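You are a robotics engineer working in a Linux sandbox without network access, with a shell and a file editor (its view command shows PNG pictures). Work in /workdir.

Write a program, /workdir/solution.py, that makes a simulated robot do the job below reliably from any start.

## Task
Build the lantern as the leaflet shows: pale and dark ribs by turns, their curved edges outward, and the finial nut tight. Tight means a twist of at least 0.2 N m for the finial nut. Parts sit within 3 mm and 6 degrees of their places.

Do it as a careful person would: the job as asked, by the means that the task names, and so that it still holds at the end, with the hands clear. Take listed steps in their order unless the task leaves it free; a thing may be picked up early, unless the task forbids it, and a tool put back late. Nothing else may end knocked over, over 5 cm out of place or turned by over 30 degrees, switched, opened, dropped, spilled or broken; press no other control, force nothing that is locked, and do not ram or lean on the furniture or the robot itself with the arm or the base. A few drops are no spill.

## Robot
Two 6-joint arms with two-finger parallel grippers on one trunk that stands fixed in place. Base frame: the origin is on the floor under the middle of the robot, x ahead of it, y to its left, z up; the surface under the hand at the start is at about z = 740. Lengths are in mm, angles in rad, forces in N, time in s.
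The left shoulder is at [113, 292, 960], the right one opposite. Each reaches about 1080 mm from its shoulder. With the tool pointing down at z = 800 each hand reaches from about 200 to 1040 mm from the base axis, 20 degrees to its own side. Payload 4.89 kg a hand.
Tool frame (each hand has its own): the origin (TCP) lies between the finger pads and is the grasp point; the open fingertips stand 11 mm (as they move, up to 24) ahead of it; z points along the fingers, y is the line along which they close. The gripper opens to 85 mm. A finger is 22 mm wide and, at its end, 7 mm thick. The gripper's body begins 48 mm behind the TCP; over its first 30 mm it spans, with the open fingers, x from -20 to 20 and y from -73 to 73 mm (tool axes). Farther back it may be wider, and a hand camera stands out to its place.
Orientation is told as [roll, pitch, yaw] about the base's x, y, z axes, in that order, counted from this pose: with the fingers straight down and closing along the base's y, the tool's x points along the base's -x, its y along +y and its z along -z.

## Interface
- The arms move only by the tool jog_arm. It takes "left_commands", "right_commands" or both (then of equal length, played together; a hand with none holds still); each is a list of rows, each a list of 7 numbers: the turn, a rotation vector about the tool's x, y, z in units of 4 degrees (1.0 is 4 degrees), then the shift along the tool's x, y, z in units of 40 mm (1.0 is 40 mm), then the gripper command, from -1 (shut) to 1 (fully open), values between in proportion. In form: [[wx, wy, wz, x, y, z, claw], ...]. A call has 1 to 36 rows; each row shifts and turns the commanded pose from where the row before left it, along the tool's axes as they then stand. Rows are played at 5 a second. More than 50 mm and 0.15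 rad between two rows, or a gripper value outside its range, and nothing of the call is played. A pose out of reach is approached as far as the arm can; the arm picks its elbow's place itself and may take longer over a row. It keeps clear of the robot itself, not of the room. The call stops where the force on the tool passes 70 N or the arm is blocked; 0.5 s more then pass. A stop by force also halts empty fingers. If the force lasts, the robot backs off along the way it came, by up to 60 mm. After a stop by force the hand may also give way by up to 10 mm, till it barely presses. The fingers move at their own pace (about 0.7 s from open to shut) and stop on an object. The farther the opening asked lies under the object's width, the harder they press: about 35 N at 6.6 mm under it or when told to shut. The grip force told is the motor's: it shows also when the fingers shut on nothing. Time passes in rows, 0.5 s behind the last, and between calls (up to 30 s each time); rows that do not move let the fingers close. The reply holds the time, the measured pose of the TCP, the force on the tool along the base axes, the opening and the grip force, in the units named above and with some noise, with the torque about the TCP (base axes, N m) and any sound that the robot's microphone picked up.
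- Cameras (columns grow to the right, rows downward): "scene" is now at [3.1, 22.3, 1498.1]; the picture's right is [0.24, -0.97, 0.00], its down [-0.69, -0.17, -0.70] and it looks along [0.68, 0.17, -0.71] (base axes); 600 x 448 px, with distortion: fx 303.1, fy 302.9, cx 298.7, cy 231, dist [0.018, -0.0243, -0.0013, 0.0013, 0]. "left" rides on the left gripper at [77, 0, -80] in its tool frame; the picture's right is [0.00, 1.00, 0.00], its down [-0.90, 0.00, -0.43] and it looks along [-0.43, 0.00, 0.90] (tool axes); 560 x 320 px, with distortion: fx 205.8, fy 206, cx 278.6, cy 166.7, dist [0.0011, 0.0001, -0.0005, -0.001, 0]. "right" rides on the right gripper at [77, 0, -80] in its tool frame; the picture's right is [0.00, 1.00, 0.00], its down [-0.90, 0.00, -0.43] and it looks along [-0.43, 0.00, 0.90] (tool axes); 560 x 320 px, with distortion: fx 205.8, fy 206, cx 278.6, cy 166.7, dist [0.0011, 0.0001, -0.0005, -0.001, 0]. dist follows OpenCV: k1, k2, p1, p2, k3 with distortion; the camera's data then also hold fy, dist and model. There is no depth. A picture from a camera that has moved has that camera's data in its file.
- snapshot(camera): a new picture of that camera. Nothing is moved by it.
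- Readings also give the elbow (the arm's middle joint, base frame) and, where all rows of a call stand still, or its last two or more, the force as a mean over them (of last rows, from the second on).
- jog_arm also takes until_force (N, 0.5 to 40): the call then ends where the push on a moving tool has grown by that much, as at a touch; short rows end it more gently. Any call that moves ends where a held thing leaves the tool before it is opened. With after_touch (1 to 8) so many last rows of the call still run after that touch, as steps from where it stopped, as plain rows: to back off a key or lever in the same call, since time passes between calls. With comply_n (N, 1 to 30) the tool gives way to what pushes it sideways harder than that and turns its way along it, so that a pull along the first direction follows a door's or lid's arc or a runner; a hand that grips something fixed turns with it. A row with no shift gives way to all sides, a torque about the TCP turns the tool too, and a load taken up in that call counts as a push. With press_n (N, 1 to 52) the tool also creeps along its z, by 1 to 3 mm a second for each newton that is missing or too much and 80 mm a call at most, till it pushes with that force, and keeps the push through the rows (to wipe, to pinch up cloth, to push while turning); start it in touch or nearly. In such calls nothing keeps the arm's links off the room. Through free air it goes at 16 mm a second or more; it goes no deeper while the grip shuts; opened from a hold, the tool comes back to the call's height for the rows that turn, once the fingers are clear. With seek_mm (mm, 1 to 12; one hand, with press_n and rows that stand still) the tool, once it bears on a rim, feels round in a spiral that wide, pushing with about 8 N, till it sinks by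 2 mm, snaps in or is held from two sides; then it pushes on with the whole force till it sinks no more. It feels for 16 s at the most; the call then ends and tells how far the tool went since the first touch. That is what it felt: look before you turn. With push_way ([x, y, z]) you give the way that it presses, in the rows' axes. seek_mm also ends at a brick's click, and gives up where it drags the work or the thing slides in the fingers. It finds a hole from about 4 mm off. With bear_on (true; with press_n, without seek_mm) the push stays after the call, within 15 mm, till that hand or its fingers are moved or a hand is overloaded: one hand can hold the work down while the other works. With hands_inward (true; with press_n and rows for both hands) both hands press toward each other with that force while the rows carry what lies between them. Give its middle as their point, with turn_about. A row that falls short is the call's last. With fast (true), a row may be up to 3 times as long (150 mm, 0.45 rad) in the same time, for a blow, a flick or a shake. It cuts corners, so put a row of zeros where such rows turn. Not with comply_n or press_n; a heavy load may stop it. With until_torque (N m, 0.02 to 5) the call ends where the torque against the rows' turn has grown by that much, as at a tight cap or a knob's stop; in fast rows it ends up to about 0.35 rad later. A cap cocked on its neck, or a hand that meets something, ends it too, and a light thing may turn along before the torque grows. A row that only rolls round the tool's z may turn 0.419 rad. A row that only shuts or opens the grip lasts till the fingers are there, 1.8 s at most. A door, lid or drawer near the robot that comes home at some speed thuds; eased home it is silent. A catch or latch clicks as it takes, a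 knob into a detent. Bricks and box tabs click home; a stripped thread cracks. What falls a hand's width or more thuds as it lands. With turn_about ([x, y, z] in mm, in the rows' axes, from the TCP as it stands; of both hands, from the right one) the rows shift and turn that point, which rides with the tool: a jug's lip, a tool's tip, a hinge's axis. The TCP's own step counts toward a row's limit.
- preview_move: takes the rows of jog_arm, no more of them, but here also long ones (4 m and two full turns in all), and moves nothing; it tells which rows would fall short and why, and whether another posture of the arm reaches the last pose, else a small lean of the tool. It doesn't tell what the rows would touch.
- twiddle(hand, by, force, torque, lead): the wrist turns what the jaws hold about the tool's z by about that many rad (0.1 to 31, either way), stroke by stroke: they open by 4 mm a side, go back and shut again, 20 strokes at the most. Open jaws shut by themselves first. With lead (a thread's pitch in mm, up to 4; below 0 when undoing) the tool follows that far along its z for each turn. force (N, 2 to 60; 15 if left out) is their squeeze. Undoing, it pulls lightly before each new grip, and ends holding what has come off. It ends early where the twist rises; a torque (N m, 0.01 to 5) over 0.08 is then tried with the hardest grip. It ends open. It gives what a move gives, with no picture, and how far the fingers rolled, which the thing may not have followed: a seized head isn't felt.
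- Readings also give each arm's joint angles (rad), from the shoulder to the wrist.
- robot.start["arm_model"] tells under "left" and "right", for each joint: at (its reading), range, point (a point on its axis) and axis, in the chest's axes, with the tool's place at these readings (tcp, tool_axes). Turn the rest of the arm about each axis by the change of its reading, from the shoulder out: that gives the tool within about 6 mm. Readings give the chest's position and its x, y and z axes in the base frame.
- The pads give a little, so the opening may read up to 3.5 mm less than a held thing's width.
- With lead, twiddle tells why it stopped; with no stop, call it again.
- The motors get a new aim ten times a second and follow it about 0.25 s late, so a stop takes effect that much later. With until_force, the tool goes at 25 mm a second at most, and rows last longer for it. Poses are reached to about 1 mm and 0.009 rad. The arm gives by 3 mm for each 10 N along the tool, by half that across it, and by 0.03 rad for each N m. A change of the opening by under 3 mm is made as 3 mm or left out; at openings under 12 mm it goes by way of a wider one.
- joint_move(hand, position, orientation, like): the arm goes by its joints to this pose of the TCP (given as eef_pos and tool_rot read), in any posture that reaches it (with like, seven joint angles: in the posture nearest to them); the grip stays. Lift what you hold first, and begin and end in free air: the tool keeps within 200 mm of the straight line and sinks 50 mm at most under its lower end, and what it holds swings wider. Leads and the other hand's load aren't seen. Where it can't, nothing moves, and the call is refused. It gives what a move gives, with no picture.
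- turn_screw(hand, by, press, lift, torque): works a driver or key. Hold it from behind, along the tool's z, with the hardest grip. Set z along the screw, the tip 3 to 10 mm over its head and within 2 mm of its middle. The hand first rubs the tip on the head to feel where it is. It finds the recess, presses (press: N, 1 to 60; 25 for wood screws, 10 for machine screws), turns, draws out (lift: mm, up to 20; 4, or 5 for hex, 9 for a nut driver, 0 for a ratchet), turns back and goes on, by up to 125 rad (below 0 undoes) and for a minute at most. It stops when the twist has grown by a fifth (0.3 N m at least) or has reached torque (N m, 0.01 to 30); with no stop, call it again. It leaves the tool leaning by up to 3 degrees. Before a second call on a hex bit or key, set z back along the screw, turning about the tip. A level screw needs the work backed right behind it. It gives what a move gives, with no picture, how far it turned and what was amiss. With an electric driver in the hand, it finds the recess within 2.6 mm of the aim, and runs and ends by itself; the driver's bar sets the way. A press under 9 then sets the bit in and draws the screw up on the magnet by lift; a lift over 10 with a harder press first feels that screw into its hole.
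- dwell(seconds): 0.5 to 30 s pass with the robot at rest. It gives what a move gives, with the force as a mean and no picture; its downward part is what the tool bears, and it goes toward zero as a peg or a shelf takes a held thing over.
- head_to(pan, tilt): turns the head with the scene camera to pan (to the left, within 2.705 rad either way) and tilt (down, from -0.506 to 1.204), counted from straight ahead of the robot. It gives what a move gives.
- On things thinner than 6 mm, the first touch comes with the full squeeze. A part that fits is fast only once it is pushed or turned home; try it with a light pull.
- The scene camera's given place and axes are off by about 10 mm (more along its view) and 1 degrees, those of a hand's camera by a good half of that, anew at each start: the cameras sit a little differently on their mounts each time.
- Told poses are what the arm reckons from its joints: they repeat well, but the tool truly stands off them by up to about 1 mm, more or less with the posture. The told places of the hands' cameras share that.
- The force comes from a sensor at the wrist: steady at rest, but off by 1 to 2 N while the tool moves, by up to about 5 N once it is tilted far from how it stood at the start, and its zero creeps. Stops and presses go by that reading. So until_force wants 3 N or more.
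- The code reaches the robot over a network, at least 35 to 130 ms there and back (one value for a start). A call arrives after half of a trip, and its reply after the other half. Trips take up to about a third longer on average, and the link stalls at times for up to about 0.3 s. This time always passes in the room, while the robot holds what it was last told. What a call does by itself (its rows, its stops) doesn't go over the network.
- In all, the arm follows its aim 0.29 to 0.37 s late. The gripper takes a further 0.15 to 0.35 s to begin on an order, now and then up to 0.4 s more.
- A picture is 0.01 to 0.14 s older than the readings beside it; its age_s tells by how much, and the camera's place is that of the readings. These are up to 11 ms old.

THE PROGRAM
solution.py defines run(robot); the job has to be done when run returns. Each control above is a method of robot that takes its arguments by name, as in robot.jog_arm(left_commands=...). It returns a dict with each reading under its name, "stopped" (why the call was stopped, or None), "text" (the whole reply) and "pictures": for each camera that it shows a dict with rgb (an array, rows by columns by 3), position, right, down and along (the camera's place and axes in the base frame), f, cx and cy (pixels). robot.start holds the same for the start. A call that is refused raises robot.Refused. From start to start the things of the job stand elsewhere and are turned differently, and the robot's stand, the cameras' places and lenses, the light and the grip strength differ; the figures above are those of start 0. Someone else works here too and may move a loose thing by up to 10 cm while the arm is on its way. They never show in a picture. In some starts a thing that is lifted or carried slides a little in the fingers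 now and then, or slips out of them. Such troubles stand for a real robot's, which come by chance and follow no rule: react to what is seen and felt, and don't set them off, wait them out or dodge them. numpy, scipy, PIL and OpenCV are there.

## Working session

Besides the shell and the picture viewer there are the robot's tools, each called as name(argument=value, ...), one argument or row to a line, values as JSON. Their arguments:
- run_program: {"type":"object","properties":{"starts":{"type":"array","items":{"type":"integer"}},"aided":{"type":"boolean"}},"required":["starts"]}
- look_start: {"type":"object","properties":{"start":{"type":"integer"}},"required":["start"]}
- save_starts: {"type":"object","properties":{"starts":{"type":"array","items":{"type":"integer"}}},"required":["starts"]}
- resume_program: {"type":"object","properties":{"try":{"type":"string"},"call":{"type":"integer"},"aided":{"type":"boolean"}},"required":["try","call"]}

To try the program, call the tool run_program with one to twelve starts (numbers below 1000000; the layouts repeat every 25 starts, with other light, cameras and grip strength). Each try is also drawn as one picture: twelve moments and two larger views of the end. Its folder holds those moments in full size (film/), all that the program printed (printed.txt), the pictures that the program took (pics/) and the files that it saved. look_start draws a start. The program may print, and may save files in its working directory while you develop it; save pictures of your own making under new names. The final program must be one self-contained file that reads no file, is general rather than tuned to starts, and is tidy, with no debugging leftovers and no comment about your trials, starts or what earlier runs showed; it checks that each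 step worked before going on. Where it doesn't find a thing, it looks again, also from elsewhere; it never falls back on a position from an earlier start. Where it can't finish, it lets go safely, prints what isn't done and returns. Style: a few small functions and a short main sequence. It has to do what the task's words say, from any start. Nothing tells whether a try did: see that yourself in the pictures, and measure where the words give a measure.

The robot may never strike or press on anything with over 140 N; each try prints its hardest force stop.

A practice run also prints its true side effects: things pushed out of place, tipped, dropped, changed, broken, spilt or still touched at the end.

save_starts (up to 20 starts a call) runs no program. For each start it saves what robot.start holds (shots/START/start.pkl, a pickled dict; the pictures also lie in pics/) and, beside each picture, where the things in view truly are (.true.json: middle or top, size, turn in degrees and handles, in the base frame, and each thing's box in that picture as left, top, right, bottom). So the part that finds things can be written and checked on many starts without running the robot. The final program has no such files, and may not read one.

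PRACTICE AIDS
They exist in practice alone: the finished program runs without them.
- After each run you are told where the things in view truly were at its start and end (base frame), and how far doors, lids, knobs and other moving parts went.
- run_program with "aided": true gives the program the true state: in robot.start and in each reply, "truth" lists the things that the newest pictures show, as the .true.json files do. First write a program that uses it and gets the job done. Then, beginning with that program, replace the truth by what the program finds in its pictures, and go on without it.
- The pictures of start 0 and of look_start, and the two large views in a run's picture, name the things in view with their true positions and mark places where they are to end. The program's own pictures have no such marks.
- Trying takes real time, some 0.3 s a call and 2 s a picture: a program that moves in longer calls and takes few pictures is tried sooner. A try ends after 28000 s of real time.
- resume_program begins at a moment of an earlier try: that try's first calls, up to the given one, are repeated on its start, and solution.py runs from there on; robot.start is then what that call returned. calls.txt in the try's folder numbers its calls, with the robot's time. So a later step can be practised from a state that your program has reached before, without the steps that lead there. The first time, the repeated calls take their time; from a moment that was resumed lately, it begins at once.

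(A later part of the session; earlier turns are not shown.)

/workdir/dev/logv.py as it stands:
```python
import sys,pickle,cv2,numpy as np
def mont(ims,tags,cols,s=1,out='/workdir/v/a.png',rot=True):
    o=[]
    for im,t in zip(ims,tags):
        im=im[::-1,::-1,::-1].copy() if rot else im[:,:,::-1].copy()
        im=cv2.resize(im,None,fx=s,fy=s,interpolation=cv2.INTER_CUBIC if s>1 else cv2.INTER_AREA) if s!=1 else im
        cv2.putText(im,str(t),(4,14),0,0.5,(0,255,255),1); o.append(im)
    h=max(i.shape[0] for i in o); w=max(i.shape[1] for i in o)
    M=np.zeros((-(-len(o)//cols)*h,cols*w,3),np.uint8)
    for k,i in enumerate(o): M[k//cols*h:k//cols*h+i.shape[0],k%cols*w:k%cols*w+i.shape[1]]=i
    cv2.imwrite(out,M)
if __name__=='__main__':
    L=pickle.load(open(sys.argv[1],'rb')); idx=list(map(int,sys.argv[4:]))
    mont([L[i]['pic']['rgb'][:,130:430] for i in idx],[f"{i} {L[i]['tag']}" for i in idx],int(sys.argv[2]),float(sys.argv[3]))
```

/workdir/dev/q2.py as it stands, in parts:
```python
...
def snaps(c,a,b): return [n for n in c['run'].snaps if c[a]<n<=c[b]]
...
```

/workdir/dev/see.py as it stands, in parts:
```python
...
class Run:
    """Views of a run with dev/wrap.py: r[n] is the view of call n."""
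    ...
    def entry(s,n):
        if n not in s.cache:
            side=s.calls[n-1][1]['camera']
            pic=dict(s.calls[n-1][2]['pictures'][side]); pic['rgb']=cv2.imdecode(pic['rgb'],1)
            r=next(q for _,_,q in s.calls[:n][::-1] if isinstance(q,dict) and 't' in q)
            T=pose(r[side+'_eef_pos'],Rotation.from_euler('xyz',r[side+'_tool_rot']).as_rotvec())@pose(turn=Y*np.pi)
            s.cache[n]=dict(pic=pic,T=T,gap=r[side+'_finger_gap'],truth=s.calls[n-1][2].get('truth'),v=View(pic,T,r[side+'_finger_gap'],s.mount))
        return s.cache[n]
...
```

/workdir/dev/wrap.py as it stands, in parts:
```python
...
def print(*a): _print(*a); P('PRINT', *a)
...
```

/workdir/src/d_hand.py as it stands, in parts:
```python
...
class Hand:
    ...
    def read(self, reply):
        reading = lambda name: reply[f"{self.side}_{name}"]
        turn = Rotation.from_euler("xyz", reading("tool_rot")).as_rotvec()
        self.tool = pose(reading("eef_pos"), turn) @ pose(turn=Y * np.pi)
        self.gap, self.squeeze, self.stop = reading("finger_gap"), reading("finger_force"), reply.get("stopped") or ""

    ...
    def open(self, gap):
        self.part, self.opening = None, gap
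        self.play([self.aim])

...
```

```bash
cd /workdir; cat src/d_hand.py src/e_find.py
```

```text
# ---------------------------------------------------------------- the hands

class Hand:
    """One arm, with the part that it holds and its grip on it. The right arm mirrors the left."""

    def __init__(self, robot, side):
        self.robot, self.side = robot, side
        self.mirror = np.diag([1.0, 1 if side == "left" else -1, 1, 1])
        self.mount = np.eye(4)
        self.part = self.grip = None
        self.read(robot.start)
        self.aim, self.opening = self.tool, WIDE_OPEN

    def read(self, reply):
        reading = lambda name: reply[f"{self.side}_{name}"]
        turn = Rotation.from_euler("xyz", reading("tool_rot")).as_rotvec()
        self.tool = pose(reading("eef_pos"), turn) @ pose(turn=Y * np.pi)
        self.gap, self.squeeze, self.stop = reading("finger_gap"), reading("finger_force"), reply.get("stopped") or ""

    def call(self, control, **arguments):
        try:
            self.read(getattr(self.robot, control)(**arguments))
        except self.robot.Refused as refusal:
            self.aim = self.tool
            raise Trouble(f"{control} was refused: {refusal}")
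        if self.stop or control == "twiddle":
            self.aim = self.tool
        if self.part:
            self.part.pose = self.tool @ inv(self.grip.pose)
            if "left the tool" in self.stop or self.gap < self.grip.width - 3.5:
                self.part = None
                raise Trouble("it slipped out of the fingers")

    def mirrored(self, T):
        return self.mirror @ T @ self.mirror

    def play(self, poses, **options):
        """Runs through poses that lie close together. Tells whether nothing stopped it."""
        for first in range(0, len(poses), 36):
            rows = []
            for T in poses[first:first + 36]:
                step, self.aim = inv(self.aim) @ T, T
                rows.append(np.r_[turn_of(step) / (4 * DEG), step[:3, 3] / 40, 2 * self.opening / WIDE_OPEN - 1].tolist())
            self.call("jog_arm", **{f"{self.side}_commands": rows}, **options)
            if self.stop:
                return False
        return True

    def line(self, A, B, step):
        return [self.mirrored(T) for T in between(self.mirrored(A), self.mirrored(B), step)]

    def go(self, *path, step=40):
        """Moves through free air, resting a moment at each corner."""
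        goal = path[-1]
        miss = lambda: max(norm((self.tool - goal)[:3, 3]), 100 * norm(turn_of(inv(goal) @ self.tool)))
        free = self.play([T for A, B in zip((self.aim,) + path, path) for T in self.line(A, B, step) + [B]])
        if free and miss() > 2.3:
            free = self.play([goal] * 3)
        if free and 2.3 < miss() < 20:
            self.aim = self.tool
            free = self.feel(goal, 15)
        if not free or miss() > 5:
            self.aim = self.tool
            raise Trouble(f"the {self.side} hand was held up")

    def feel(self, T, force, step=4):
        """Moves slowly toward T until it touches something. Tells whether it got there freely."""
        return self.play(self.line(self.aim, T, step), until_force=force)

    def settle(self, T, point):
        """Corrects the aim until this point of the tool's frame is, seen from above, where T puts it."""
        for _ in range(4):
            error = (apply(T, point) - apply(self.tool, point)) * [1, 1, 0]
            if not 0.6 < norm(error) < 3:
                break
            self.play([pose(0.8 * error) @ self.aim])

    def seek(self):
        """Feels round for a hole under the held part and pushes it in."""
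        self.play([self.aim] * 3, press_n=8, seek_mm=4, push_way=(-self.tool[2, :3]).tolist())
        self.aim = self.tool

    def open(self, gap):
        self.part, self.opening = None, gap
        self.play([self.aim])

    def shut_on(self, part, grip):
        """Grips the part. The pads centre it between them; the rest of the hand's error stays in the grip."""
        error = inv(part.pose @ grip.pose) @ self.tool
        self.grip, self.opening, part.sure = grip, 0, False
        self.play([self.aim])
        for _ in range(3):
            if self.squeeze < 10:
                self.play([self.aim] * 2)
        if abs(self.gap - grip.width) > 3.5:
            raise Trouble("the fingers didn't shut on it")
        self.part = part
        self.grip = Grip(grip.pose @ pose(error[:3, 3] * [1, 0, 1], turn_of(error) * Y), self.gap, 0)

    def let_go(self):
        """Opens the fingers and draws the hand back along them."""
        self.open(self.opening or min(self.gap + RELEASE, WIDE_OPEN))
        self.feel(back(self.aim, APPROACH), 15, 15)

    def look(self):
        return View(self.robot.snapshot(camera=self.side)["pictures"][self.side], self.tool, self.gap, self.mount)


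def travel(hand, bench, T):
    """Takes the left hand to T, clear of everything even if its load slides down or its fingers shut."""
    load = [finger_balls(gap) for gap in (0, 30, 55) if gap < hand.gap]
    if hand.part:
        balls = moved(inv(hand.grip.pose), part_balls(hand.part.kind))
        load = [balls, moved(pose(-SLIDE * T[2, :3]), balls)]
    hand.go(*clear_path(bench, hand.aim, T, hand.gap, hand.part, load))


# ---------------------------------------------------------------- finding the kit and its parts

TABLE_HEIGHT = 740
LOOKOUTS = ((600, 280), (700, 480), (720, 60), (450, 280))
SURVEY = ((-150, -30, 180), (-200, 40, 90), (0, 130, 90), (200, 40, 90), (150, -30, 0))  # Board x, y and way of looking.
ALL_TIPS = (0, 30, 60, 90, 120, 150, 180)
LIKELY = 0.35


def find_foot(hand):
    """Finds the lantern's foot and calibrates the hand's camera on it."""
    spots = block(np.arange(350, 1101, 20), np.arange(-300, 801, 20), [TABLE_HEIGHT + 16])[:, :3]
    for x, y in LOOKOUTS:
        hand.mount[:] = np.eye(4)
        hand.go(hand_pose([x, y, TABLE_HEIGHT + 360], 0))
        views = [hand.look()]
        poses, scores = search("foot", views, spots, [0], 600)
        if scores[0] < LIKELY:
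            continue
        for yaw, slant in ((-135, 15), (-45, 40), (-45, 15), (45, 15), (135, 15)):
            T = viewpoint(poses[0][:3, 3], yaw * DEG, slant * DEG, 310)
            if reachable(T):
                hand.go(T)
                views.append(hand.look())
        poses, _ = search("foot", views, spots[norm(spots - poses[0][:3, 3]) < 50], [0], 50)
        foot = calibrate(views, levelled("foot", poses[0]))
        if likeness("foot", views, foot)[0] > 0.65:
            return foot, views
    raise Trouble("the lantern's foot is not to be seen")


def find_kit(hand):
    """Finds the foot, the board by the ribs in its racks, and the loose parts."""
    foot, views = find_foot(hand)
    boards = [foot @ pose(-Z * FOOT_HEIGHT, Z * k * np.pi / 4) for k in range(8)]
    bench = Bench(max((board for board in boards if board[:2, 1] @ foot[:2, 3] > 0),
                      key=lambda board: likeness("dark rib", views, rack_places(board), 2).sum()))
    views += survey_views(hand, bench, 1)
    bench.parts = [Part("dark rib", T, sure=True) for T in rack_places(bench.board)]
    for part in sorted(bench.parts, key=lambda part: darkness(bench, part, views))[:4]:
        part.kind = "pale rib"
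    bench.parts += [Part(kind, up(foot, -500)) for kind in ("crown", "puck", "roof", "ring", "nut", "shade")]
    take_stock(bench, views[1:], 1)
    bench.carve(views)
    return bench


def darkness(bench, rib, views):
    bench.hide_others(rib, views)
    points = apply(rib.pose, inner_points(rib.kind))
    return tinted("dark rib", views, points) - tinted("pale rib", views, points)


def survey_views(hand, bench, spread):
    views = []
    for u, n, way in SURVEY:
        target, yaw = apply(bench.board, [u * spread, n * spread, 0]), turn_of(bench.board)[2] + way * DEG
        options = (viewpoint(target, yaw, slant * DEG, 400) for slant in range(15, 50, 5))
        T = next(filter(reachable, options), None)
        if T is not None:
            travel(hand, bench, T)
            views.append(hand.look())
    return views


def take_stock(bench, views, spread):
    """Checks that the views show each loose part where it should be, and searches them for the others."""
    for part in bench.parts:
        if not part.mounted and (shift_of(bench, part, views) > 4 or likeness(part.kind, views, part.pose)[0] < LIKELY):
            seek_out(bench, part, views, bench.spots(spread))


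def shift_of(bench, part, views):
    """How far sideways the views show the part from its known pose; endless if they don't show it there."""
    bench.hide_others(part, views)
    T = fit(part.kind, views, part.pose, (2, 1, 1), (1, 1, 0.1, 1e-4, 1e-4, 1e-4), axes=part.pose[:3, :3].T)
    return norm((T[0] - part.pose)[:2, 3]) if edge_share(MODELS[part.kind], views, T)[0] > 0.9 * LIKELY else np.inf


def recognise(bench, part, views):
    """Fits the part near its known pose or a place there, whichever way round it is. Gives its likeness."""
    bench.hide_others(part, views)
    places = bench.open_slots(part) if "rib" in part.kind else bench.seats(part)
    starts = [part.pose] + [T for T in places if norm((T - part.pose)[:2, 3]) < 15][:1]
    best = lambda starts: max((refine(part.kind, views, T) for T in starts), key=lambda fit: fit[1] + 0.03 * fit[0][2, 2])
    T, score = best(doubles(part.kind, best(starts)[0]))
    if score > LIKELY:
        part.pose = T
    return score


def seek_out(bench, part, views, spots):
    """Searches the views for the part, first as it mostly rests, then lying any way. Gives its likeness."""
    others, found = bench.screens(part)[1:], [(0, part.pose)]
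    for view in views:
        view.ignore(others + bench.surfaces()[2:] * (part.kind == "crown"))
    usual, tries, hints = (0, 90) if part.kind == "shade" else (0,), 400, [part.pose]
    if "rib" in part.kind:
        usual, tries = (0, 90), 1000
        hints += bench.open_slots(part) + [T for view in views for T in flat_ribs(view, spots)]
    for tips, tries in ((usual, tries), (ALL_TIPS, 2000)):
        found += [(score, T) for T, score in zip(*search(part.kind, views, spots, tips, tries, hints))
                  if -10 < bench.support(part, T) < 6]
        score, T = max(found, key=lambda entry: entry[0])
        if score > LIKELY + 0.1:
            break
    part.pose, part.sure = T, False
    return score


def close_views(hand, bench, part, taken):
    views = []
    while len(views) < 2 and (T := close_viewpoint(bench, part, hand.aim, taken + views)) is not None:
        travel(hand, bench, T)
        views.append(hand.look())
    return views


def find(hand, bench, part):
    """Looks at the part from close by. If it has gone, looks round there, and then all over the table."""
    seen, lost_at = [], part.pose
    for attempt in range(8):
        views = close_views(hand, bench, part, seen[-2:])
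        follow_foot(bench, views)
        seen, last = seen + views, part.middle
        if views and recognise(bench, part, views) > LIKELY:
            if norm(part.middle - last) < 40:
                part.sure = True
                return
        elif attempt % 2 or not views:
            take_stock(bench, seen[-4:] + survey_views(hand, bench, 0.9 + attempt / 10), 1.5)
        else:
            if attempt:
                part.pose = lost_at
                seen += close_views(hand, bench, part, seen[:2] + seen[-6:])
            spots = bench.spots(1.5)
            seek_out(bench, part, seen[:2] + seen[2:][-4:], spots[norm((spots - lost_at[:3, 3])[:, :2]) < 200])
    part.pose = lost_at
    raise Trouble("it is not to be seen")


def follow_foot(bench, views):
    """Corrects the foot's pose from close views. It has play in its clips, and may have been shoved or tilted."""
    views = [view for view in views if norm((view.eye - bench.foot)[:3, 3]) < 380]
    if not views:
        return
    for view in views:
        view.ignore(bench.things()[1:])
    level = frame(np.r_[bench.foot[:2, 3], bench.board[2, 3] + FOOT_HEIGHT], Z, bench.foot[:3, 0])
    starts = [pose(shift) @ level for shift in np.vstack([5 * around(3), 15 * around(8), 32 * around(14)])]
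    shoved = fit("foot", views, starts, (3, 2, 2, 1, 1), (30, 30, 1e-3, 1e-5, 1e-5, 0.05))
    shoved = shoved[np.argmax(likeness("foot", views, shoved))]
    near, tilted = fit("foot", views, bench.foot, (2, 1, 1), (0.1, 0.1, 1e-3, 1e-5, 1e-5, 0.01))[0], fit("foot", views, shoved)[0]
    scores = likeness("foot", views, [near, shoved, tilted])
    best = 2 if len(views) > 1 and scores[2] > scores[:2].max() + 0.11 else int(scores[1] > scores[0] + 0.15)
    if scores[best] > 0.55:
        bench.move_foot([near, shoved, tilted][best])


def look_in_hand(hand):
    """Corrects the grip from a picture: the part can shift and turn only along the pads."""
    part = hand.part
    views, starts = [hand.look()], [up(part.pose, -slide) for slide in (0, 5, 10, 15)]
    slack = (5, 1e-3, 5, 1e-5, 1e-5 if part.kind == "nut" else 0.01, 0.05 if part.kind == "crown" else 1e-5)
    poses = fit(part.kind, views, starts, (3, 2, 2, 1, 1), slack, axes=hand.grip.pose[:3, :3])
    scores = likeness(part.kind, views, poses)
    if scores.max() > LIKELY:
        part.pose = poses[np.argmax(scores)]
        hand.grip = hand.grip._replace(pose=inv(part.pose) @ hand.tool)
```

```bash
cd /workdir; cat src/f_job.py; cat dev/wrap.py dev/drop.py dev/build.sh dev/show.sh dev/see.py
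```

```text
# ---------------------------------------------------------------- handling the parts

PARKED = hand_pose([400, 400, TABLE_HEIGHT + 360], 0)
NEARLY_DOWN = {"puck": 7, "ring": 7, "shade": 9, "crown": 4, "roof": 6, "nut": 3}  # From here on nothing holds it up.


def take(left, right, bench, part, grip, opening):
    """Makes sure that the part is still where it was seen, grips it and lifts it clear."""
    left.opening = min(left.opening, opening)
    travel(left, bench, back(part.pose @ grip.pose, APPROACH))
    left.open(opening)
    if shift_of(bench, part, [left.look()]) > 4:
        raise Trouble("it isn't where it was seen")
    rise, on_rod = rise_for(bench, part.kind, part.pose), bench.depth(part.kind, part.pose) > 0
    T = up(part.pose @ grip.pose, -1.5 if part.tried else 0)
    part.tried.append(pads_at(T, grip.width))
    if not left.feel(T, 8, 8) and norm((left.tool - T)[:3, 3]) > 2.5:
        raise Trouble("the fingers met something on their way to it")
    left.shut_on(part, grip)
    if right.part:
        park(right, bench)
    if part.kind == "nut" and on_rod:
        unscrew(left)
    if not left.feel(up(left.aim, rise), 20, 15):
        left.let_go()
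        raise Trouble("it is caught")
    part.tried.clear()


def lower(hand, bench, target):
    """Lowers the held part to the target, feeling round and turning it a little where it catches."""
    part = hand.part
    depth, height = bench.depth(part.kind, target), lambda: part.middle[2] - apply(target, middle_of(part.kind))[2]
    down = NEARLY_DOWN.get(part.kind, 2)
    for turn in (0, 1.5, -1.5, 3, -3):
        T = pose(target[:3, 3] + Z * (min(height(), depth) + 3), Z * turn * DEG) @ pose(-target[:3, 3]) @ target @ hand.grip.pose
        if hand.feel(T, 6):
            hand.settle(T, inv(hand.grip.pose)[:3, 3])
        for _ in range(3):
            hand.feel(up(hand.aim, -height() - 4), 6)
            if height() > down and "rib" not in part.kind:
                look_in_hand(hand)
            if height() < down or not depth:
                return
            before = height()
            hand.seek()
            if height() < down or "rib" in part.kind and min(before, height() + 5) < RIB_TAB - 4:
                return
            if height() > before - 2:
                break
        if "rib" in part.kind:
            return
    raise Trouble("it doesn't go down to its place")


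def put(hand, bench, target):
    part = hand.part
    depth = bench.depth(part.kind, target)
    travel(hand, bench, up(target, depth + HOVER) @ hand.grip.pose)
    if "rib" not in part.kind:
        look_in_hand(hand)
    if part.kind == "nut" and depth:
        lower(hand, bench, up(target, THREAD_DEPTH))
        tighten(hand, target)
    else:
        lower(hand, bench, target)
    hand.let_go()


def tighten(hand, seat):
    nut, hand.part, hand.opening = hand.part, None, release_gap(hand.grip)
    for _ in range(5):
        hand.call("twiddle", hand=hand.side, by=31, force=15, torque=NUT_TWIST, lead=THREAD_PITCH)
        if "rose to the torque" in hand.stop:
            nut.pose, nut.tight = seat, True
            return
    raise Trouble("it doesn't draw tight")


def unscrew(hand):
    nut, hand.part, nut.tight = hand.part, None, False
    for _ in range(4):
        hand.call("twiddle", hand=hand.side, by=-31, force=30, lead=-THREAD_PITCH)
        if hand.stop:
            break
    nut.pose = hand.tool @ inv(hand.grip.pose)
    hand.shut_on(nut, hand.grip)


def hand_over(left, right, bench, hold, R):
    """Passes the part to the right hand, which rolls it upright."""
    part, right.opening = left.part, release_gap(hold)
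    bench.right_hand = hand_solids(back(R, 2 * APPROACH), right.opening)
    right.go(back(R, 2 * APPROACH))
    travel(left, bench, R @ inv(hold.pose) @ left.grip.pose)
    R = part.pose @ hold.pose
    right.go(back(R, APPROACH))
    if not right.feel(R, 8, 8):
        raise Trouble("the right hand met something on its way to it")
    right.shut_on(part, hold)
    left.let_go()
    left.go(lifted(left.aim, R[2, 3] + 150))
    right.go(max(vise_poses(bench), key=lambda V: (V @ inv(hold.pose))[2, 2]))
    bench.right_hand = hand_solids(right.tool, right.gap)


def park(right, bench):
    right.let_go()
    right.go(back(right.aim, APPROACH), right.mirrored(PARKED))
    bench.right_hand = []


def set_down(hand, bench):
    """Lays what the hand holds on a free spot of the board."""
    shoulder = apply(hand.mirror, SHOULDER)
    spot = min(bench.free_spots(hand.part)[:10], key=lambda spot: norm(spot - shoulder))
    hand.feel(up(hand.aim, max(0, spot[2] + 280 - hand.aim[2, 3])), 20, 15)
    hand.go(hand.mirrored(lifted(hand_pose(apply(hand.mirror, spot), 0), spot[2] + 280)))
    hand.feel(up(hand.aim, -280), 5)
    hand.let_go()


def push(hand, bench, part, start, end):
    """Shoves the part along with the tips of the shut fingers."""
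    hand.open(0)
    travel(hand, bench, back(start, APPROACH))
    part.sure = False
    part.tried.append(pads_at(start, 0))
    if hand.feel(start, 6, 8):
        hand.feel(end, 8, 8)
        part.pose = pose((hand.tool - start)[:3, 3] / 2) @ part.pose
    hand.feel(up(hand.aim, LIFT), 15, 15)


def advance(left, right, bench, part):
    """Takes the part to its seat, or else a step nearer to a grip that suits its seat. Failed grips come last."""
    if right.part and norm(part.middle - right.tool[:3, 3]) > RIB_HEIGHT:
        park(right, bench)
    grips = [grip._replace(cost=grip.cost + 20 * repeats(part.pose @ grip.pose, grip.width, part.tried))
             for grip in grips_of(part.kind)]
    if plan := plan_seating(bench, part, part.pose, grips) or plan_regrip(bench, part, grips):
        take(left, right, bench, part, *plan[:2])
        put(left, bench, plan[2])
    elif right.part:
        set_down(right, bench)
        park(right, bench)
    elif plan := plan_handover(bench, part, grips):
        take(left, right, bench, part, *plan[:2])
        hand_over(left, right, bench, *plan[2:])
    elif plan := plan_push(bench, part):
        push(left, bench, part, *plan)
    else:
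        raise Trouble("there is no way to grip it")


def recover(left, right, bench, part):
    """After a mishap, leaves the left hand empty and clear, and the right one parked unless it holds the part."""
    part.sure = False
    if bench.right_hand and not right.part:
        park(right, bench)
    if left.part and not right.part:
        set_down(left, bench)
    else:
        left.let_go()
    while bench.support(part, part.pose) > 3:
        part.pose = up(part.pose, -3)


def mount(left, right, bench, part):
    """Works on the part until pictures show it in its seat."""
    mishap = None
    for _ in range(16):
        try:
            if mishap:
                mishap = recover(left, right, bench, part)
            if not part.sure:
                find(left, bench, part)
            if bench.seated(part):
                part.mounted = True
                return
            advance(left, right, bench, part)
        except Trouble as trouble:
            mishap = trouble
            print(f"The {part.kind}: {trouble}.")
    raise Trouble(f"the {part.kind} doesn't get to its place")


def run(robot):
    left, right = Hand(robot, "left"), Hand(robot, "right")
    to_do, bench = list(STEPS), None
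    try:
        right.go(right.mirrored(PARKED))
        bench = find_kit(left)
        for kind in STEPS:
            loose = [part for part in bench.parts if part.kind == kind and not part.mounted]
            part = max(loose, key=lambda part: norm(part.middle - SHOULDER))
            mount(left, right, bench, part)
            to_do.pop(0)
        print("The lantern is built and its nut is tight.")
    except Trouble as trouble:
        print(f"Stopped: {trouble}. Not mounted: {', '.join(to_do)}.")
    try:
        for hand in (left, right):
            if hand.part:
                set_down(hand, bench)
        left.go(lifted(left.aim, TABLE_HEIGHT + 360))
    except Trouble as trouble:
        print(f"While clearing the hands: {trouble}.")


# ================================================================ dev only
import pickle, time, traceback
np.set_printoptions(suppress=True, precision=1, linewidth=200)
CALLS, OUT = [], []
def P(*a): OUT.append(' '.join(map(str, a)))
class Proxy:
    def __init__(s, robot):
        s.robot, s.start, s.Refused = robot, robot.start, robot.Refused
        s.last = robot.start; s.truth = {}
    def __getattr__(s, name):
        def call(**k):
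            k = s.meddle(name, k) if hasattr(type(s), 'meddle') else k
            try: r = getattr(s.robot, name)(**k)
            except s.Refused as e:
                CALLS.append((name, k, str(e))); P('  REFUSED', name, e); raise
            if hasattr(type(s), 'after'): s.after(r)
            q = dict(r)
            q['pictures'] = {c: {**p, 'rgb': cv2.imencode('.png', p['rgb'])[1]} for c, p in (r.get('pictures') or {}).items()}
            CALLS.append((name, k, q))
            if 't' not in r: P('    #%d snap' % len(CALLS)); return r
            s.last = r
            if r['t'] > 2300: raise RuntimeError('dev time cap')
            side = 'right' if 'right_commands' in k else 'left'
            notes = [l for l in r['text'].split('\n') if not l.startswith(('t:', 'left_', 'right_', 'chest', 'head', 'left joints allow', 'right joints allow', 'taken'))]
            P('    #%d t=%.0f %s %s' % (len(CALLS), r['t'], name[:4], side[0]), len(k.get(side + '_commands', [])), {a: b for a, b in k.items() if a in ('until_force', 'press_n', 'by')} or '',
              np.array(r[side + '_eef_pos']), 'F', np.array(r[side + '_contact_force']), 'gap', r[side + '_finger_gap'], '|'.join(n[:95] for n in notes))
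            return r
        return call
def describe(T): return '%s tilt %.1f x %.0f' % (T[:3, 3], tilt_of(T[:3, 2]) / DEG, np.arctan2(T[1, 0], T[0, 0]) / DEG)
def versus(part):
    truth = next((q.get('truth') for n, k, q in CALLS[::-1] if n == 'snapshot'), None)
    c = apply(part.pose, middle_of(part.kind) + X * 3.5 * ('rib' in part.kind))
    near = [t for t in truth or [] if part.kind in t['name']]
    if not near: return ''
    t = min(near, key=lambda t: norm(c - t['centre']))
    return 'ERR %s true tilt %s yaw %s' % (c - t['centre'], t['tilt'], t['yaw'])
def traced(name, show):
    f = globals()[name]
    def g(*a, **k):
        t0 = time.process_time()
        if show is None: P(name, *[x.kind for x in a if isinstance(x, Part)]); return f(*a, **k)
        r = f(*a, **k); P('  %s (%.1fs)' % (name, time.process_time() - t0), show(r, *a)); return r
    globals()[name] = g
for n in ('mount', 'find', 'take', 'put', 'lower', 'hand_over', 'park', 'recover', 'set_down', 'tighten', 'unscrew', 'push'): traced(n, None)
for n in ('recognise', 'seek_out'): traced(n, lambda r, bench, part, *a: '%s %.2f %s %s' % (part.kind, r, describe(part.pose), versus(part)))
traced('shift_of', lambda r, bench, part, v: '%s %.1f edges %.2f %s' % (part.kind, r, edge_share(MODELS[part.kind], v, part.pose[None])[0], versus(part)))
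traced('find_foot', lambda r, hand: '%s mount %s %s' % (describe(r[0]), hand.mount[:3, 3], turn_of(hand.mount) / DEG))
traced('follow_foot', lambda r, bench, v: '%s board %s' % (describe(bench.foot), bench.board[:2, 3]))
traced('look_in_hand', lambda r, hand: '%s %s' % (describe(hand.part.pose), versus(hand.part)))
for n in ('plan_seating', 'plan_regrip', 'plan_handover'):
    traced(n, lambda r, bench, part, *a: r and 'lean %.0f width %.0f open %.0f at %s' % (tilt_of(-r[0].pose[:3, 2]) / DEG, r[0].width, r[1], describe(part.pose @ r[0].pose)))
traced('plan_push', lambda r, *a: r and '%s to %s' % (describe(r[0]), r[1][:3, 3]))
traced('clear_path', lambda r, *a: ' '.join(str(T[:3, 3].round()) for T in r))
EXTRA = {'state': {}}
_init, _look = Bench.__init__, Hand.look
def init(s, board): _init(s, board); EXTRA['bench'] = s
def look(s):
    v = _look(s); b = EXTRA.get('bench')
    if s.side == 'left': EXTRA['mount'] = s.mount
    if b: EXTRA['state'][len(CALLS)] = dict(board=b.board, foot=b.foot, parts=[dict(p.__dict__) for p in b.parts], right=b.right_hand, grip=s.part and tuple(s.grip))
    return v
Bench.__init__, Hand.look = init, look
_run, _print = run, print
def print(*a): _print(*a); P('PRINT', *a)
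def run(robot):
    proxy = Proxy(robot)
    try: _run(proxy)
    except Exception: print(traceback.format_exc()[-700:])
    finally:
        if 'bench' in EXTRA: EXTRA['clutter'] = EXTRA.pop('bench').to_clutter.astype(np.float16)
        pickle.dump((robot.start, CALLS, EXTRA), open('log.pkl', 'wb')); open('out.txt', 'w').write('\n'.join(OUT))
        _print('t', proxy.last['t'], 'calls', len(CALLS))


# ---- fault injection: lets go of parts while they are carried
DROP = dict(armed=False, done=False, count=0, plan=None, rng=None)
def choose(rng): return set(rng.choice([0, 1, 2, 11, 12, 13], 3, replace=False))
def meddle(s, name, k):
    if DROP['rng'] is None:
        DROP['rng'] = np.random.default_rng(int(abs(sum(s.start['left_eef_pos'])) * 10)); DROP['plan'] = choose(DROP['rng'])
    if DROP['armed'] and name == 'jog_arm' and 'left_commands' in k:
        rows = [list(r) for r in k['left_commands']]; cut = DROP['rng'].integers(0, max(1, len(rows) - 1))
        wide = min(1, 2 * (s.last['left_finger_gap'] + 12) / 85 - 1)
        rows = rows[:cut] + [r[:6] + [wide] for r in rows[cut:cut + 3]] + [[0] * 6 + [wide]] * 2
        DROP.update(armed=False, done=True); P('  INJECT drop at row', cut, 'of', len(k['left_commands']))
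        s.robot.jog_arm(left_commands=rows[:36]); return {'left_commands': [[0] * 6 + [-1]]}
    return k
def after(s, r):
    if DROP['done']: DROP['done'] = False; r['stopped'] = 'the held thing left the tool'
Proxy.meddle, Proxy.after = meddle, after
_put, _mount = put, mount
def mount(*a):
    DROP['now'] = DROP['count'] in DROP['plan']; DROP['count'] += 1
    return _mount(*a)
def put(hand, bench, target):
    DROP['armed'], DROP['now'] = DROP['now'], False
    return _put(hand, bench, target)
#!/bin/sh
# dev/build.sh [extra dev files...]  -> solution.py ; no arguments = clean final build
cd /workdir; cat src/[a-z]_*.py "$@" > solution.py; python3 -c "import ast;ast.parse(open('solution.py').read())" && wc -l solution.py
show () {
  awk -v a="#$2 " -v b="#$3 " 'index($0,a){f=1} f{print} index($0,b){exit}' /workdir/runs/$1/out.txt | grep -v -e snap -e clear_path -e follow_foot | sed -e 's/jog_ //; s/stopped in row/STOP/; s/(left hand): the force.*//; s/until_force/uf/; s/  */ /g' | cut -c1-${4:-140}
}
import pickle,sys,glob,time
sys.path.insert(0,'/workdir/dev')
import os
for f in sorted(glob.glob('/workdir/src/[a-z]_*.py')): exec(compile(open(f).read(),f,'exec'))
from logv import mont
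np.set_printoptions(suppress=True,precision=2,linewidth=170)
SETS=sorted(glob.glob('/workdir/runs/01[12]_start*'),key=lambda s:s[-3:])
def load(d):
    L=pickle.load(open(d+'/log.pkl','rb')); mount=np.eye(4)
    for e in L: e['v']=View(e['pic'],e['T'],e['gap'],mount)
    return L
def true(L,name,last=False):
    for e in (L[::-1] if last else L):
        for t in e['truth'] or []:
            if name in t['name']: return t
def draw(e,items,s=4,half=None,mask=False):
    v=e['v']; im=cv2.resize(e['pic']['rgb'],None,fx=s,fy=s,interpolation=cv2.INTER_CUBIC); c=None
    if mask: im[cv2.resize(v.free,None,fx=s,fy=s,interpolation=0)==0,0]=120
    for kind,P in items:
        k,p,n,off,w,sh,due=match(v,MODELS[kind],P[None],1,2)
        uv=(v.project(apply(P,p))+.5)*s-.5
        for q,a,d in zip(uv,sh,due): cv2.circle(im,tuple(np.rint(q*8).astype(int)),8 if s>2 else 4,(0,255,0) if a>.5 else (255,0,0) if d>.4 else (0,0,255),-1,cv2.LINE_AA,3)
        if c is None: c=(v.project(apply(P,middle_of(kind)))*s).astype(int)
    if half:
        im=cv2.getRectSubPix(im,(2*half,2*half),tuple(map(float,c)))
    return im
def calibrated(d):
    L=load(d); t=true(L,'foot'); F=pose([*t['centre'][:2],776],Z*t['yaw']*DEG)
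    F=calibrate([e['v'] for e in L if e['tag']=='calib'],F)
    for e in L: e['v'].ignore()
    return L,F

def from_truth(kind,t,views):
    c=np.array(t['centre']); starts=[pose(c,heading(a)*t['tilt']*DEG)@pose(-middle_of(kind),Z*(t['yaw']+y)*DEG) for a in np.arange(12)*np.pi/6 for y in ((0,15,30) if kind=='crown' else (0,))]
    P=fit(kind,views,starts); sc=likeness(kind,views,P); return P[np.argmax(sc)],sc.max()
def tilt(P): return np.arccos(np.clip(P[2,2],-1,1))/DEG

class Run:
    """Views of a run with dev/wrap.py: r[n] is the view of call n."""
    def __init__(s,name):
        d=glob.glob('/workdir/runs/*'+name)[-1] if not os.path.isdir(name) else name
        L=pickle.load(open(d+'/log.pkl','rb')); s.start,s.calls=L[:2]; s.extra=L[2] if len(L)>2 else {}
        s.mount=s.extra.get('mount')
        if s.mount is None:
            import re
            m=re.search(r'mount \[(.*?)\] \[(.*?)\]',open(d+'/out.txt').read()); s.mount=pose(np.array(m[1].split(),float),np.array(m[2].split(),float)*DEG)
        s.snaps=[i+1 for i,c in enumerate(s.calls) if c[0]=='snapshot']; s.cache={}
    def entry(s,n):
        if n not in s.cache:
            side=s.calls[n-1][1]['camera']
            pic=dict(s.calls[n-1][2]['pictures'][side]); pic['rgb']=cv2.imdecode(pic['rgb'],1)
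            r=next(q for _,_,q in s.calls[:n][::-1] if isinstance(q,dict) and 't' in q)
            T=pose(r[side+'_eef_pos'],Rotation.from_euler('xyz',r[side+'_tool_rot']).as_rotvec())@pose(turn=Y*np.pi)
            s.cache[n]=dict(pic=pic,T=T,gap=r[side+'_finger_gap'],truth=s.calls[n-1][2].get('truth'),v=View(pic,T,r[side+'_finger_gap'],s.mount))
        return s.cache[n]
    def __getitem__(s,n): return s.entry(n)['v']
def P6(p,tilt=0,x=0): return pose(p,Z*x*DEG)
```

```bash
cd /workdir
. dev/show.sh; grep -n "mount\|PRINT" runs/020_start342/out.txt | head -12; sed -n '/^mount ring/,$p' runs/020_start342/out.txt | cut -c1-220 | head -70
```

```text
14:  find_foot (1.2s) [728.3 290.4 775.3] tilt 0.0 x 45 mount [1.  1.  7.9] [ 0.   0.3 -0.3]
50:mount puck
94:mount ring
112:PRINT The ring: the left hand was held up.
120:PRINT The ring: the left hand was held up.
128:PRINT The ring: the left hand was held up.
136:PRINT The ring: the left hand was held up.
144:PRINT The ring: the left hand was held up.
152:PRINT The ring: the left hand was held up.
160:PRINT The ring: the left hand was held up.
168:PRINT The ring: the left hand was held up.
176:PRINT The ring: the left hand was held up.
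mount ring
find ring
  clear_path (0.0s) [578. 240. 875.]
    #48 t=108 jog_ l 12  [577.8 240.8 875.8] F [ 0.5 -0.3  1.5] gap 64.7 
    #49 snap
  clear_path (0.0s) [506. 130. 959.]
    #50 t=112 jog_ l 12  [506.3 131.2 960.3] F [ 0.6  0.4 -0.2] gap 64.7 
    #51 snap
  follow_foot (0.1s) [728.3 290.3 775.3] tilt 0.0 x -135 board [728.3 290.4]
  recognise (0.1s) ring 0.19 [520.4 139.1 740.4] tilt 28.2 x -2 ERR [-197.5 -293.    -9.3] true tilt 29 yaw 129.0
  seek_out (0.6s) ring 0.41 [407.2 -48.3 757.8] tilt 114.4 x 50 ERR [-304.4 -481.6    0.3] true tilt 29 yaw 129.0
  clear_path (0.0s) [412.  67. 885.]
    #52 t=116 jog_ l 14  [411.4  68.1 886.2] F [ 0.2 -0.3  1.8] gap 64.7 
    #53 snap
  clear_path (0.5s) [ 412.   67. 1060.] [ 309. -111. 1060.] [ 309. -111.  885.]
    #54 t=125 jog_ l 36  [ 309.6 -109.4 1062.6] F [-0.4  1.6 -0.7] gap 64.7 
    #55 t=127 jog_ l 7  [ 309.4 -110.2  922.5] F [-0.9  1.4  0.3] gap 64.7 left hand out of reach, approached as far as the arm can: row 6 (row 6: the arm would meet the 
    #56 t=128 jog_ l 3  [ 309.5 -110.1  922.7] F [-1.   1.5  0.1] gap 64.7 
PRINT The ring: the left hand was held up.
recover ring
    #57 t=129 jog_ l 1  [ 309.5 -110.1  922.7] F [-0.9  1.5  0. ] gap 64.7 
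    #58 t=131 jog_ l 4 {'until_force': 15} [ 298.3 -116.   932.6] F [-0.4  1.4 -0.8] gap 64.7 left hand out of reach, approached as far as the arm can: row 2 (row 2: the arm would meet the 
find ring
  clear_path (0.0s) [ 309. -111.  885.]
    #59 t=132 jog_ l 4  [ 298.4 -116.   932.5] F [-0.4  1.6 -0.7] gap 64.7 left hand out of reach, approached as far as the arm can: row 1 (row 1: the arm would meet the 
    #60 t=133 jog_ l 3  [ 298.4 -116.   932.6] F [-0.5  1.7 -0.6] gap 64.7 
PRINT The ring: the left hand was held up.
recover ring
    #61 t=134 jog_ l 1  [ 298.4 -116.   932.6] F [-0.2  1.6 -0.5] gap 64.7 
    #62 t=135 jog_ l 4 {'until_force': 15} [ 298.4 -116.   932.6] F [-0.3  1.5 -0.7] gap 64.7 left hand out of reach, approached as far as the arm can: row 1 (row 1: the arm would meet the 
find ring
  clear_path (0.0s) [ 309. -111.  885.]
    #63 t=136 jog_ l 4  [ 298.4 -116.   932.6] F [-0.3  1.4 -0.7] gap 64.7 left hand out of reach, approached as far as the arm can: row 1 (row 1: the arm would meet the 
    #64 t=138 jog_ l 3  [ 298.4 -116.   932.6] F [-0.3  1.5 -0.6] gap 64.7 
PRINT The ring: the left hand was held up.
recover ring
    #65 t=139 jog_ l 1  [ 298.4 -116.   932.6] F [-0.2  1.6 -0.8] gap 64.7 
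    #66 t=140 jog_ l 4 {'until_force': 15} [ 298.4 -116.   932.6] F [-0.2  1.6 -0.7] gap 64.7 left hand out of reach, approached as far as the arm can: row 1 (row 1: the arm would meet the 
find ring
  clear_path (0.0s) [ 309. -111.  885.]
    #67 t=141 jog_ l 4  [ 298.4 -116.   932.6] F [-0.3  1.4 -0.5] gap 64.7 left hand out of reach, approached as far as the arm can: row 1 (row 1: the arm would meet the 
    #68 t=142 jog_ l 3  [ 298.4 -116.   932.6] F [-0.4  1.6 -0.6] gap 64.7 
PRINT The ring: the left hand was held up.
recover ring
    #69 t=143 jog_ l 1  [ 298.4 -116.   932.6] F [-0.3  1.6 -0.6] gap 64.7 
    #70 t=144 jog_ l 4 {'until_force': 15} [ 298.4 -116.   932.6] F [-0.2  1.6 -0.6] gap 64.7 left hand out of reach, approached as far as the arm can: row 1 (row 1: the arm would meet the 
find ring
  clear_path (0.0s) [ 309. -111.  885.]
    #71 t=145 jog_ l 4  [ 298.4 -116.   932.6] F [-0.4  1.5 -0.7] gap 64.7 left hand out of reach, approached as far as the arm can: row 1 (row 1: the arm would meet the 
    #72 t=146 jog_ l 3  [ 298.4 -116.   932.6] F [-0.2  1.5 -0.8] gap 64.7 
PRINT The ring: the left hand was held up.
recover ring
    #73 t=147 jog_ l 1  [ 298.4 -116.   932.6] F [-0.3  1.5 -0.9] gap 64.7 
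    #74 t=148 jog_ l 4 {'until_force': 15} [ 298.4 -116.   932.6] F [-0.2  1.6 -0.7] gap 64.7 left hand out of reach, approached as far as the arm can: row 1 (row 1: the arm would meet the 
find ring
  clear_path (0.0s) [ 309. -111.  885.]
    #75 t=149 jog_ l 4  [ 298.4 -116.   932.6] F [-0.5  1.5 -0.7] gap 64.7 left hand out of reach, approached as far as the arm can: row 1 (row 1: the arm would meet the 
    #76 t=151 jog_ l 3  [ 298.4 -116.   932.6] F [-0.3  1.5 -0.6] gap 64.7 
PRINT The ring: the left hand was held up.
recover ring
    #77 t=152 jog_ l 1  [ 298.4 -116.   932.6] F [-0.4  1.5 -0.6] gap 64.7 
    #78 t=153 jog_ l 4 {'until_force': 15} [ 298.4 -116.   932.6] F [-0.3  1.5 -0.6] gap 64.7 left hand out of reach, approached as far as the arm can: row 1 (row 1: the arm would meet the 
find ring
  clear_path (0.0s) [ 309. -111.  885.]
    #79 t=154 jog_ l 4  [ 298.4 -116.   932.6] F [-0.4  1.4 -0.7] gap 64.7 left hand out of reach, approached as far as the arm can: row 1 (row 1: the arm would meet the 
    #80 t=155 jog_ l 3  [ 298.4 -116.   932.6] F [ 0.   1.6 -0.4] gap 64.7 
PRINT The ring: the left hand was held up.
recover ring
    #81 t=156 jog_ l 1  [ 298.4 -116.   932.6] F [-0.4  1.3 -0.8] gap 64.7 
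    #82 t=157 jog_ l 4 {'until_force': 15} [ 298.4 -116.   932.6] F [-0.4  1.5 -0.6] gap 64.7 left hand out of reach, approached as far as the arm can: row 1 (row 1: the arm would meet the 
```

```bash
cd /workdir; sed -n '1,50p' runs/020_start342/out.txt | cut -c1-200; python3 - <<E
exec(open('dev/see.py').read())
r=Run('020_start342')
print(r.calls[54][2]['text'])
print(r.calls[57][2]['text'])
for n in r.snaps[:14]:
    t=[t for t in r.entry(n)['truth'] or [] if 'ring' in t['name']]
    print(n,[(x['centre'],x['tilt']) for x in t])
E
```

```text
    #1 t=3 jog_ r 12  [ 399.7 -399.5 1100. ] F [0.2 0.5 0.1] gap 85.3 
    #2 t=6 jog_ l 8  [ 600.1  279.8 1100.5] F [0.4 1.  0.2] gap 85.3 
    #3 snap
    #4 t=11 jog_ l 21  [ 723.4  286.9 1007.1] F [-0.5  0.1  0.7] gap 85.3 
    #5 snap
    #6 t=15 jog_ l 16  [657.8 354.  987.3] F [-0.1 -0.5  1. ] gap 85.3 
    #7 snap
    #8 t=17 jog_ l 6  [ 724.3  286.4 1007.7] F [-0.3  0.6  0. ] gap 85.3 
    #9 snap
    #10 t=21 jog_ l 15  [ 724.3  288.5 1008.1] F [-0.1  0.5 -0.1] gap 85.3 
    #11 snap
    #12 t=25 jog_ l 15  [ 723.7  288.3 1008. ] F [0.1 0.7 0. ] gap 85.3 
    #13 snap
  find_foot (1.2s) [728.3 290.4 775.3] tilt 0.0 x 45 mount [1.  1.  7.9] [ 0.   0.3 -0.3]
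  clear_path (0.0s) [ 797.  402. 1060.]
    #14 t=30 jog_ l 16  [ 798.4  402.5 1059.4] F [ 0.   0.2 -0.2] gap 85.3 
    #15 snap
  clear_path (0.0s) [ 882.  420. 1060.]
    #16 t=34 jog_ l 15  [ 882.6  420.  1059.9] F [-0.2  0.   0.2] gap 85.3 
    #17 snap
  clear_path (0.0s) [ 804.  214. 1060.]
    #18 t=36 jog_ l 7  [ 805.   214.9 1059.9] F [0.1 0.9 0.9] gap 85.3 
    #19 snap
  clear_path (0.0s) [ 600.  136. 1060.]
    #20 t=39 jog_ l 7  [ 599.4  137.3 1060. ] F [0.3 0.6 0.6] gap 85.3 
    #21 snap
  clear_path (0.0s) [ 617.  221. 1060.]
    #22 t=43 jog_ l 16  [ 617.3  222.8 1060.4] F [ 0.2 -0.5  0.4] gap 85.3 
    #23 snap
  shift_of (0.1s) pale rib 0.6 edges 0.71 ERR [-0.   0.2 -0.7] true tilt 0 yaw 45.0
  shift_of (0.1s) dark rib 0.7 edges 0.72 ERR [-0.6  0.9 -0.7] true tilt 0 yaw 45.0
  shift_of (0.1s) dark rib 0.7 edges 0.70 ERR [-0.2  0.6 -0.7] true tilt 0 yaw 45.0
  shift_of (0.1s) pale rib 0.2 edges 0.72 ERR [ 0.2  1.3 -0.7] true tilt 0 yaw 45.0
  shift_of (0.1s) dark rib 1.2 edges 0.68 ERR [-0.1  0.2 -0.7] true tilt 0 yaw -135.0
  shift_of (0.1s) dark rib 0.9 edges 0.68 ERR [ 0.3 -0.1 -0.7] true tilt 0 yaw -135.0
  shift_of (0.1s) pale rib 0.8 edges 0.63 ERR [ 0.7  0.6 -0.7] true tilt 0 yaw -135.0
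  shift_of (0.1s) pale rib 0.1 edges 0.64 ERR [ 0.1  0.2 -0.7] true tilt 0 yaw -135.0
  shift_of (0.1s) crown inf edges 0.09 ERR [  19.3  157.4 -474.7] true tilt 0 yaw -135.0
  seek_out (1.6s) crown 0.76 [708.7 133.8 749. ] tilt 0.4 x 0 ERR [-0.3  0.7 -1. ] true tilt 0 yaw -135.0
  shift_of (0.1s) puck inf edges 0.20 ERR [ -64.7 -186.6 -474.2] true tilt 0 yaw 95.0
  seek_out (0.8s) puck 0.84 [793.1 476.9 749.6] tilt 0.7 x 8 ERR [ 0.2 -0.   0.1] true tilt 0 yaw 95.0
  shift_of (0.0s) roof inf edges 0.20 ERR [-194.7   84.4 -470.7] true tilt 12 yaw 124.0
  seek_out (0.9s) roof 0.87 [921.3 208.2 745.7] tilt 11.7 x 2 ERR [-0.2  0.5 -0.5] true tilt 12 yaw 124.0
  shift_of (0.1s) ring inf edges 0.20 ERR [  12.3 -139.6 -473.7] true tilt 29 yaw 129.0
  seek_out (0.8s) ring 0.46 [520.4 139.1 740.4] tilt 28.2 x -2 ERR [-197.5 -293.    -9.3] true tilt 29 yaw 129.0
  shift_of (0.0s) nut inf edges 0.20 ERR [ 136.3   59.4 -474.7] true tilt 0 yaw 100.0
  seek_out (0.6s) nut 0.75 [590.9 230.7 749.5] tilt 9.0 x -1 ERR [ 0.5  0.7 -0.7] true tilt 0 yaw 100.0
  shift_of (0.1s) shade inf edges 0.09 ERR [-175.7  -31.6 -474.7] true tilt 0 yaw -123.0
  seek_out (0.8s) shade 0.73 [903.2 324.6 749.2] tilt 1.3 x 52 ERR [-0.4  1.5 -0.8] true tilt 0 yaw -123.0
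mount puck
t: 127.0
left_eef_pos: [309.4, -110.2, 922.5]
left_tool_rot: [-0.003, -0.868, 0.523]
left_contact_force: [-0.9, 1.4, 0.3]
left_moment: [-0.11, -0.11, -0.26]
left_finger_gap: 64.7
left_finger_force: 0.0
left_joint angles: [1.213, 0.497, 0.0, 1.719, 2.028, 2.423, 1.822]
left_elbow: [124.0, 228.0, 1334.0]
left hand out of reach, approached as far as the arm can: row 6 (row 6: the arm would meet the other arm; short by 35.0 mm and 0.0 rad)
right_eef_pos: [399.8, -399.6, 1100.1]
right_tool_rot: [-0.003, 0.0, 0.002]
right_contact_force: [-0.4, 0.5, -0.3]
right_moment: [-0.09, -0.04, 0.0]
right_finger_gap: 85.3
right_finger_force: 0.0
right_joint angles: [-0.344, -0.435, 0.0, 2.014, 1.58, 1.574, -0.346]
right_elbow: [-106.0, -353.1, 1345.9]
left joints allow a turn about the tool's z of: [4.887, -1.222]
chest position: [0.1, 0.1, 960.0]
chest axes: [[1.0, 0.0, 0.0], [0.0, 1.0, -0.0001], [0.0, 0.0001, 1.0]]
head pan, tilt: [0.565, 0.771]
t: 130.9
left_eef_pos: [298.3, -116.0, 932.6]
left_tool_rot: [-0.003, -0.868, 0.523]
left_contact_force: [-0.4, 1.4, -0.8]
left_moment: [-0.07, -0.15, -0.26]
left_finger_gap: 64.7
left_finger_force: 0.2
left_joint angles: [1.234, 0.489, 0.0, 1.695, 1.972, 2.419, 1.85]
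left_elbow: [119.1, 230.0, 1335.1]
left hand out of reach, approached as far as the arm can: row 2 (row 2: the arm would meet the other arm; short by 14.0 mm and 0.0 rad)
right_eef_pos: [399.8, -399.7, 1100.0]
right_tool_rot: [-0.002, 0.0, 0.002]
right_contact_force: [-0.2, 0.3, -0.4]
right_moment: [-0.08, -0.01, 0.0]
right_finger_gap: 85.3
right_finger_force: 0.1
right_joint angles: [-0.344, -0.435, 0.0, 2.014, 1.58, 1.574, -0.346]
right_elbow: [-106.0, -353.1, 1345.9]
left joints allow a turn about the tool's z of: [4.887, -1.222]
chest position: [0.1, 0.1, 960.0]
chest axes: [[1.0, 0.0, 0.0], [0.0, 1.0, 0.0], [0.0, 0.0, 1.0]]
head pan, tilt: [0.565, 0.771]
3 [([716.0, 430.0, 755.0], 29)]
5 [([716.0, 430.0, 755.0], 29)]
7 [([716.0, 430.0, 755.0], 29)]
9 [([716.0, 430.0, 755.0], 29)]
11 [([716.0, 430.0, 755.0], 29)]
13 [([716.0, 430.0, 755.0], 29)]
15 [([716.0, 430.0, 755.0], 29)]
17 [([716.0, 430.0, 755.0], 29)]
19 [([716.0, 430.0, 755.0], 29)]
21 [([716.0, 430.0, 755.0], 29)]
23 [([716.0, 430.0, 755.0], 29)]
25 [([716.0, 430.0, 755.0], 29)]
27 [([716.0, 430.0, 755.0], 29)]
30 [([716.0, 430.0, 755.0], 29)]
```

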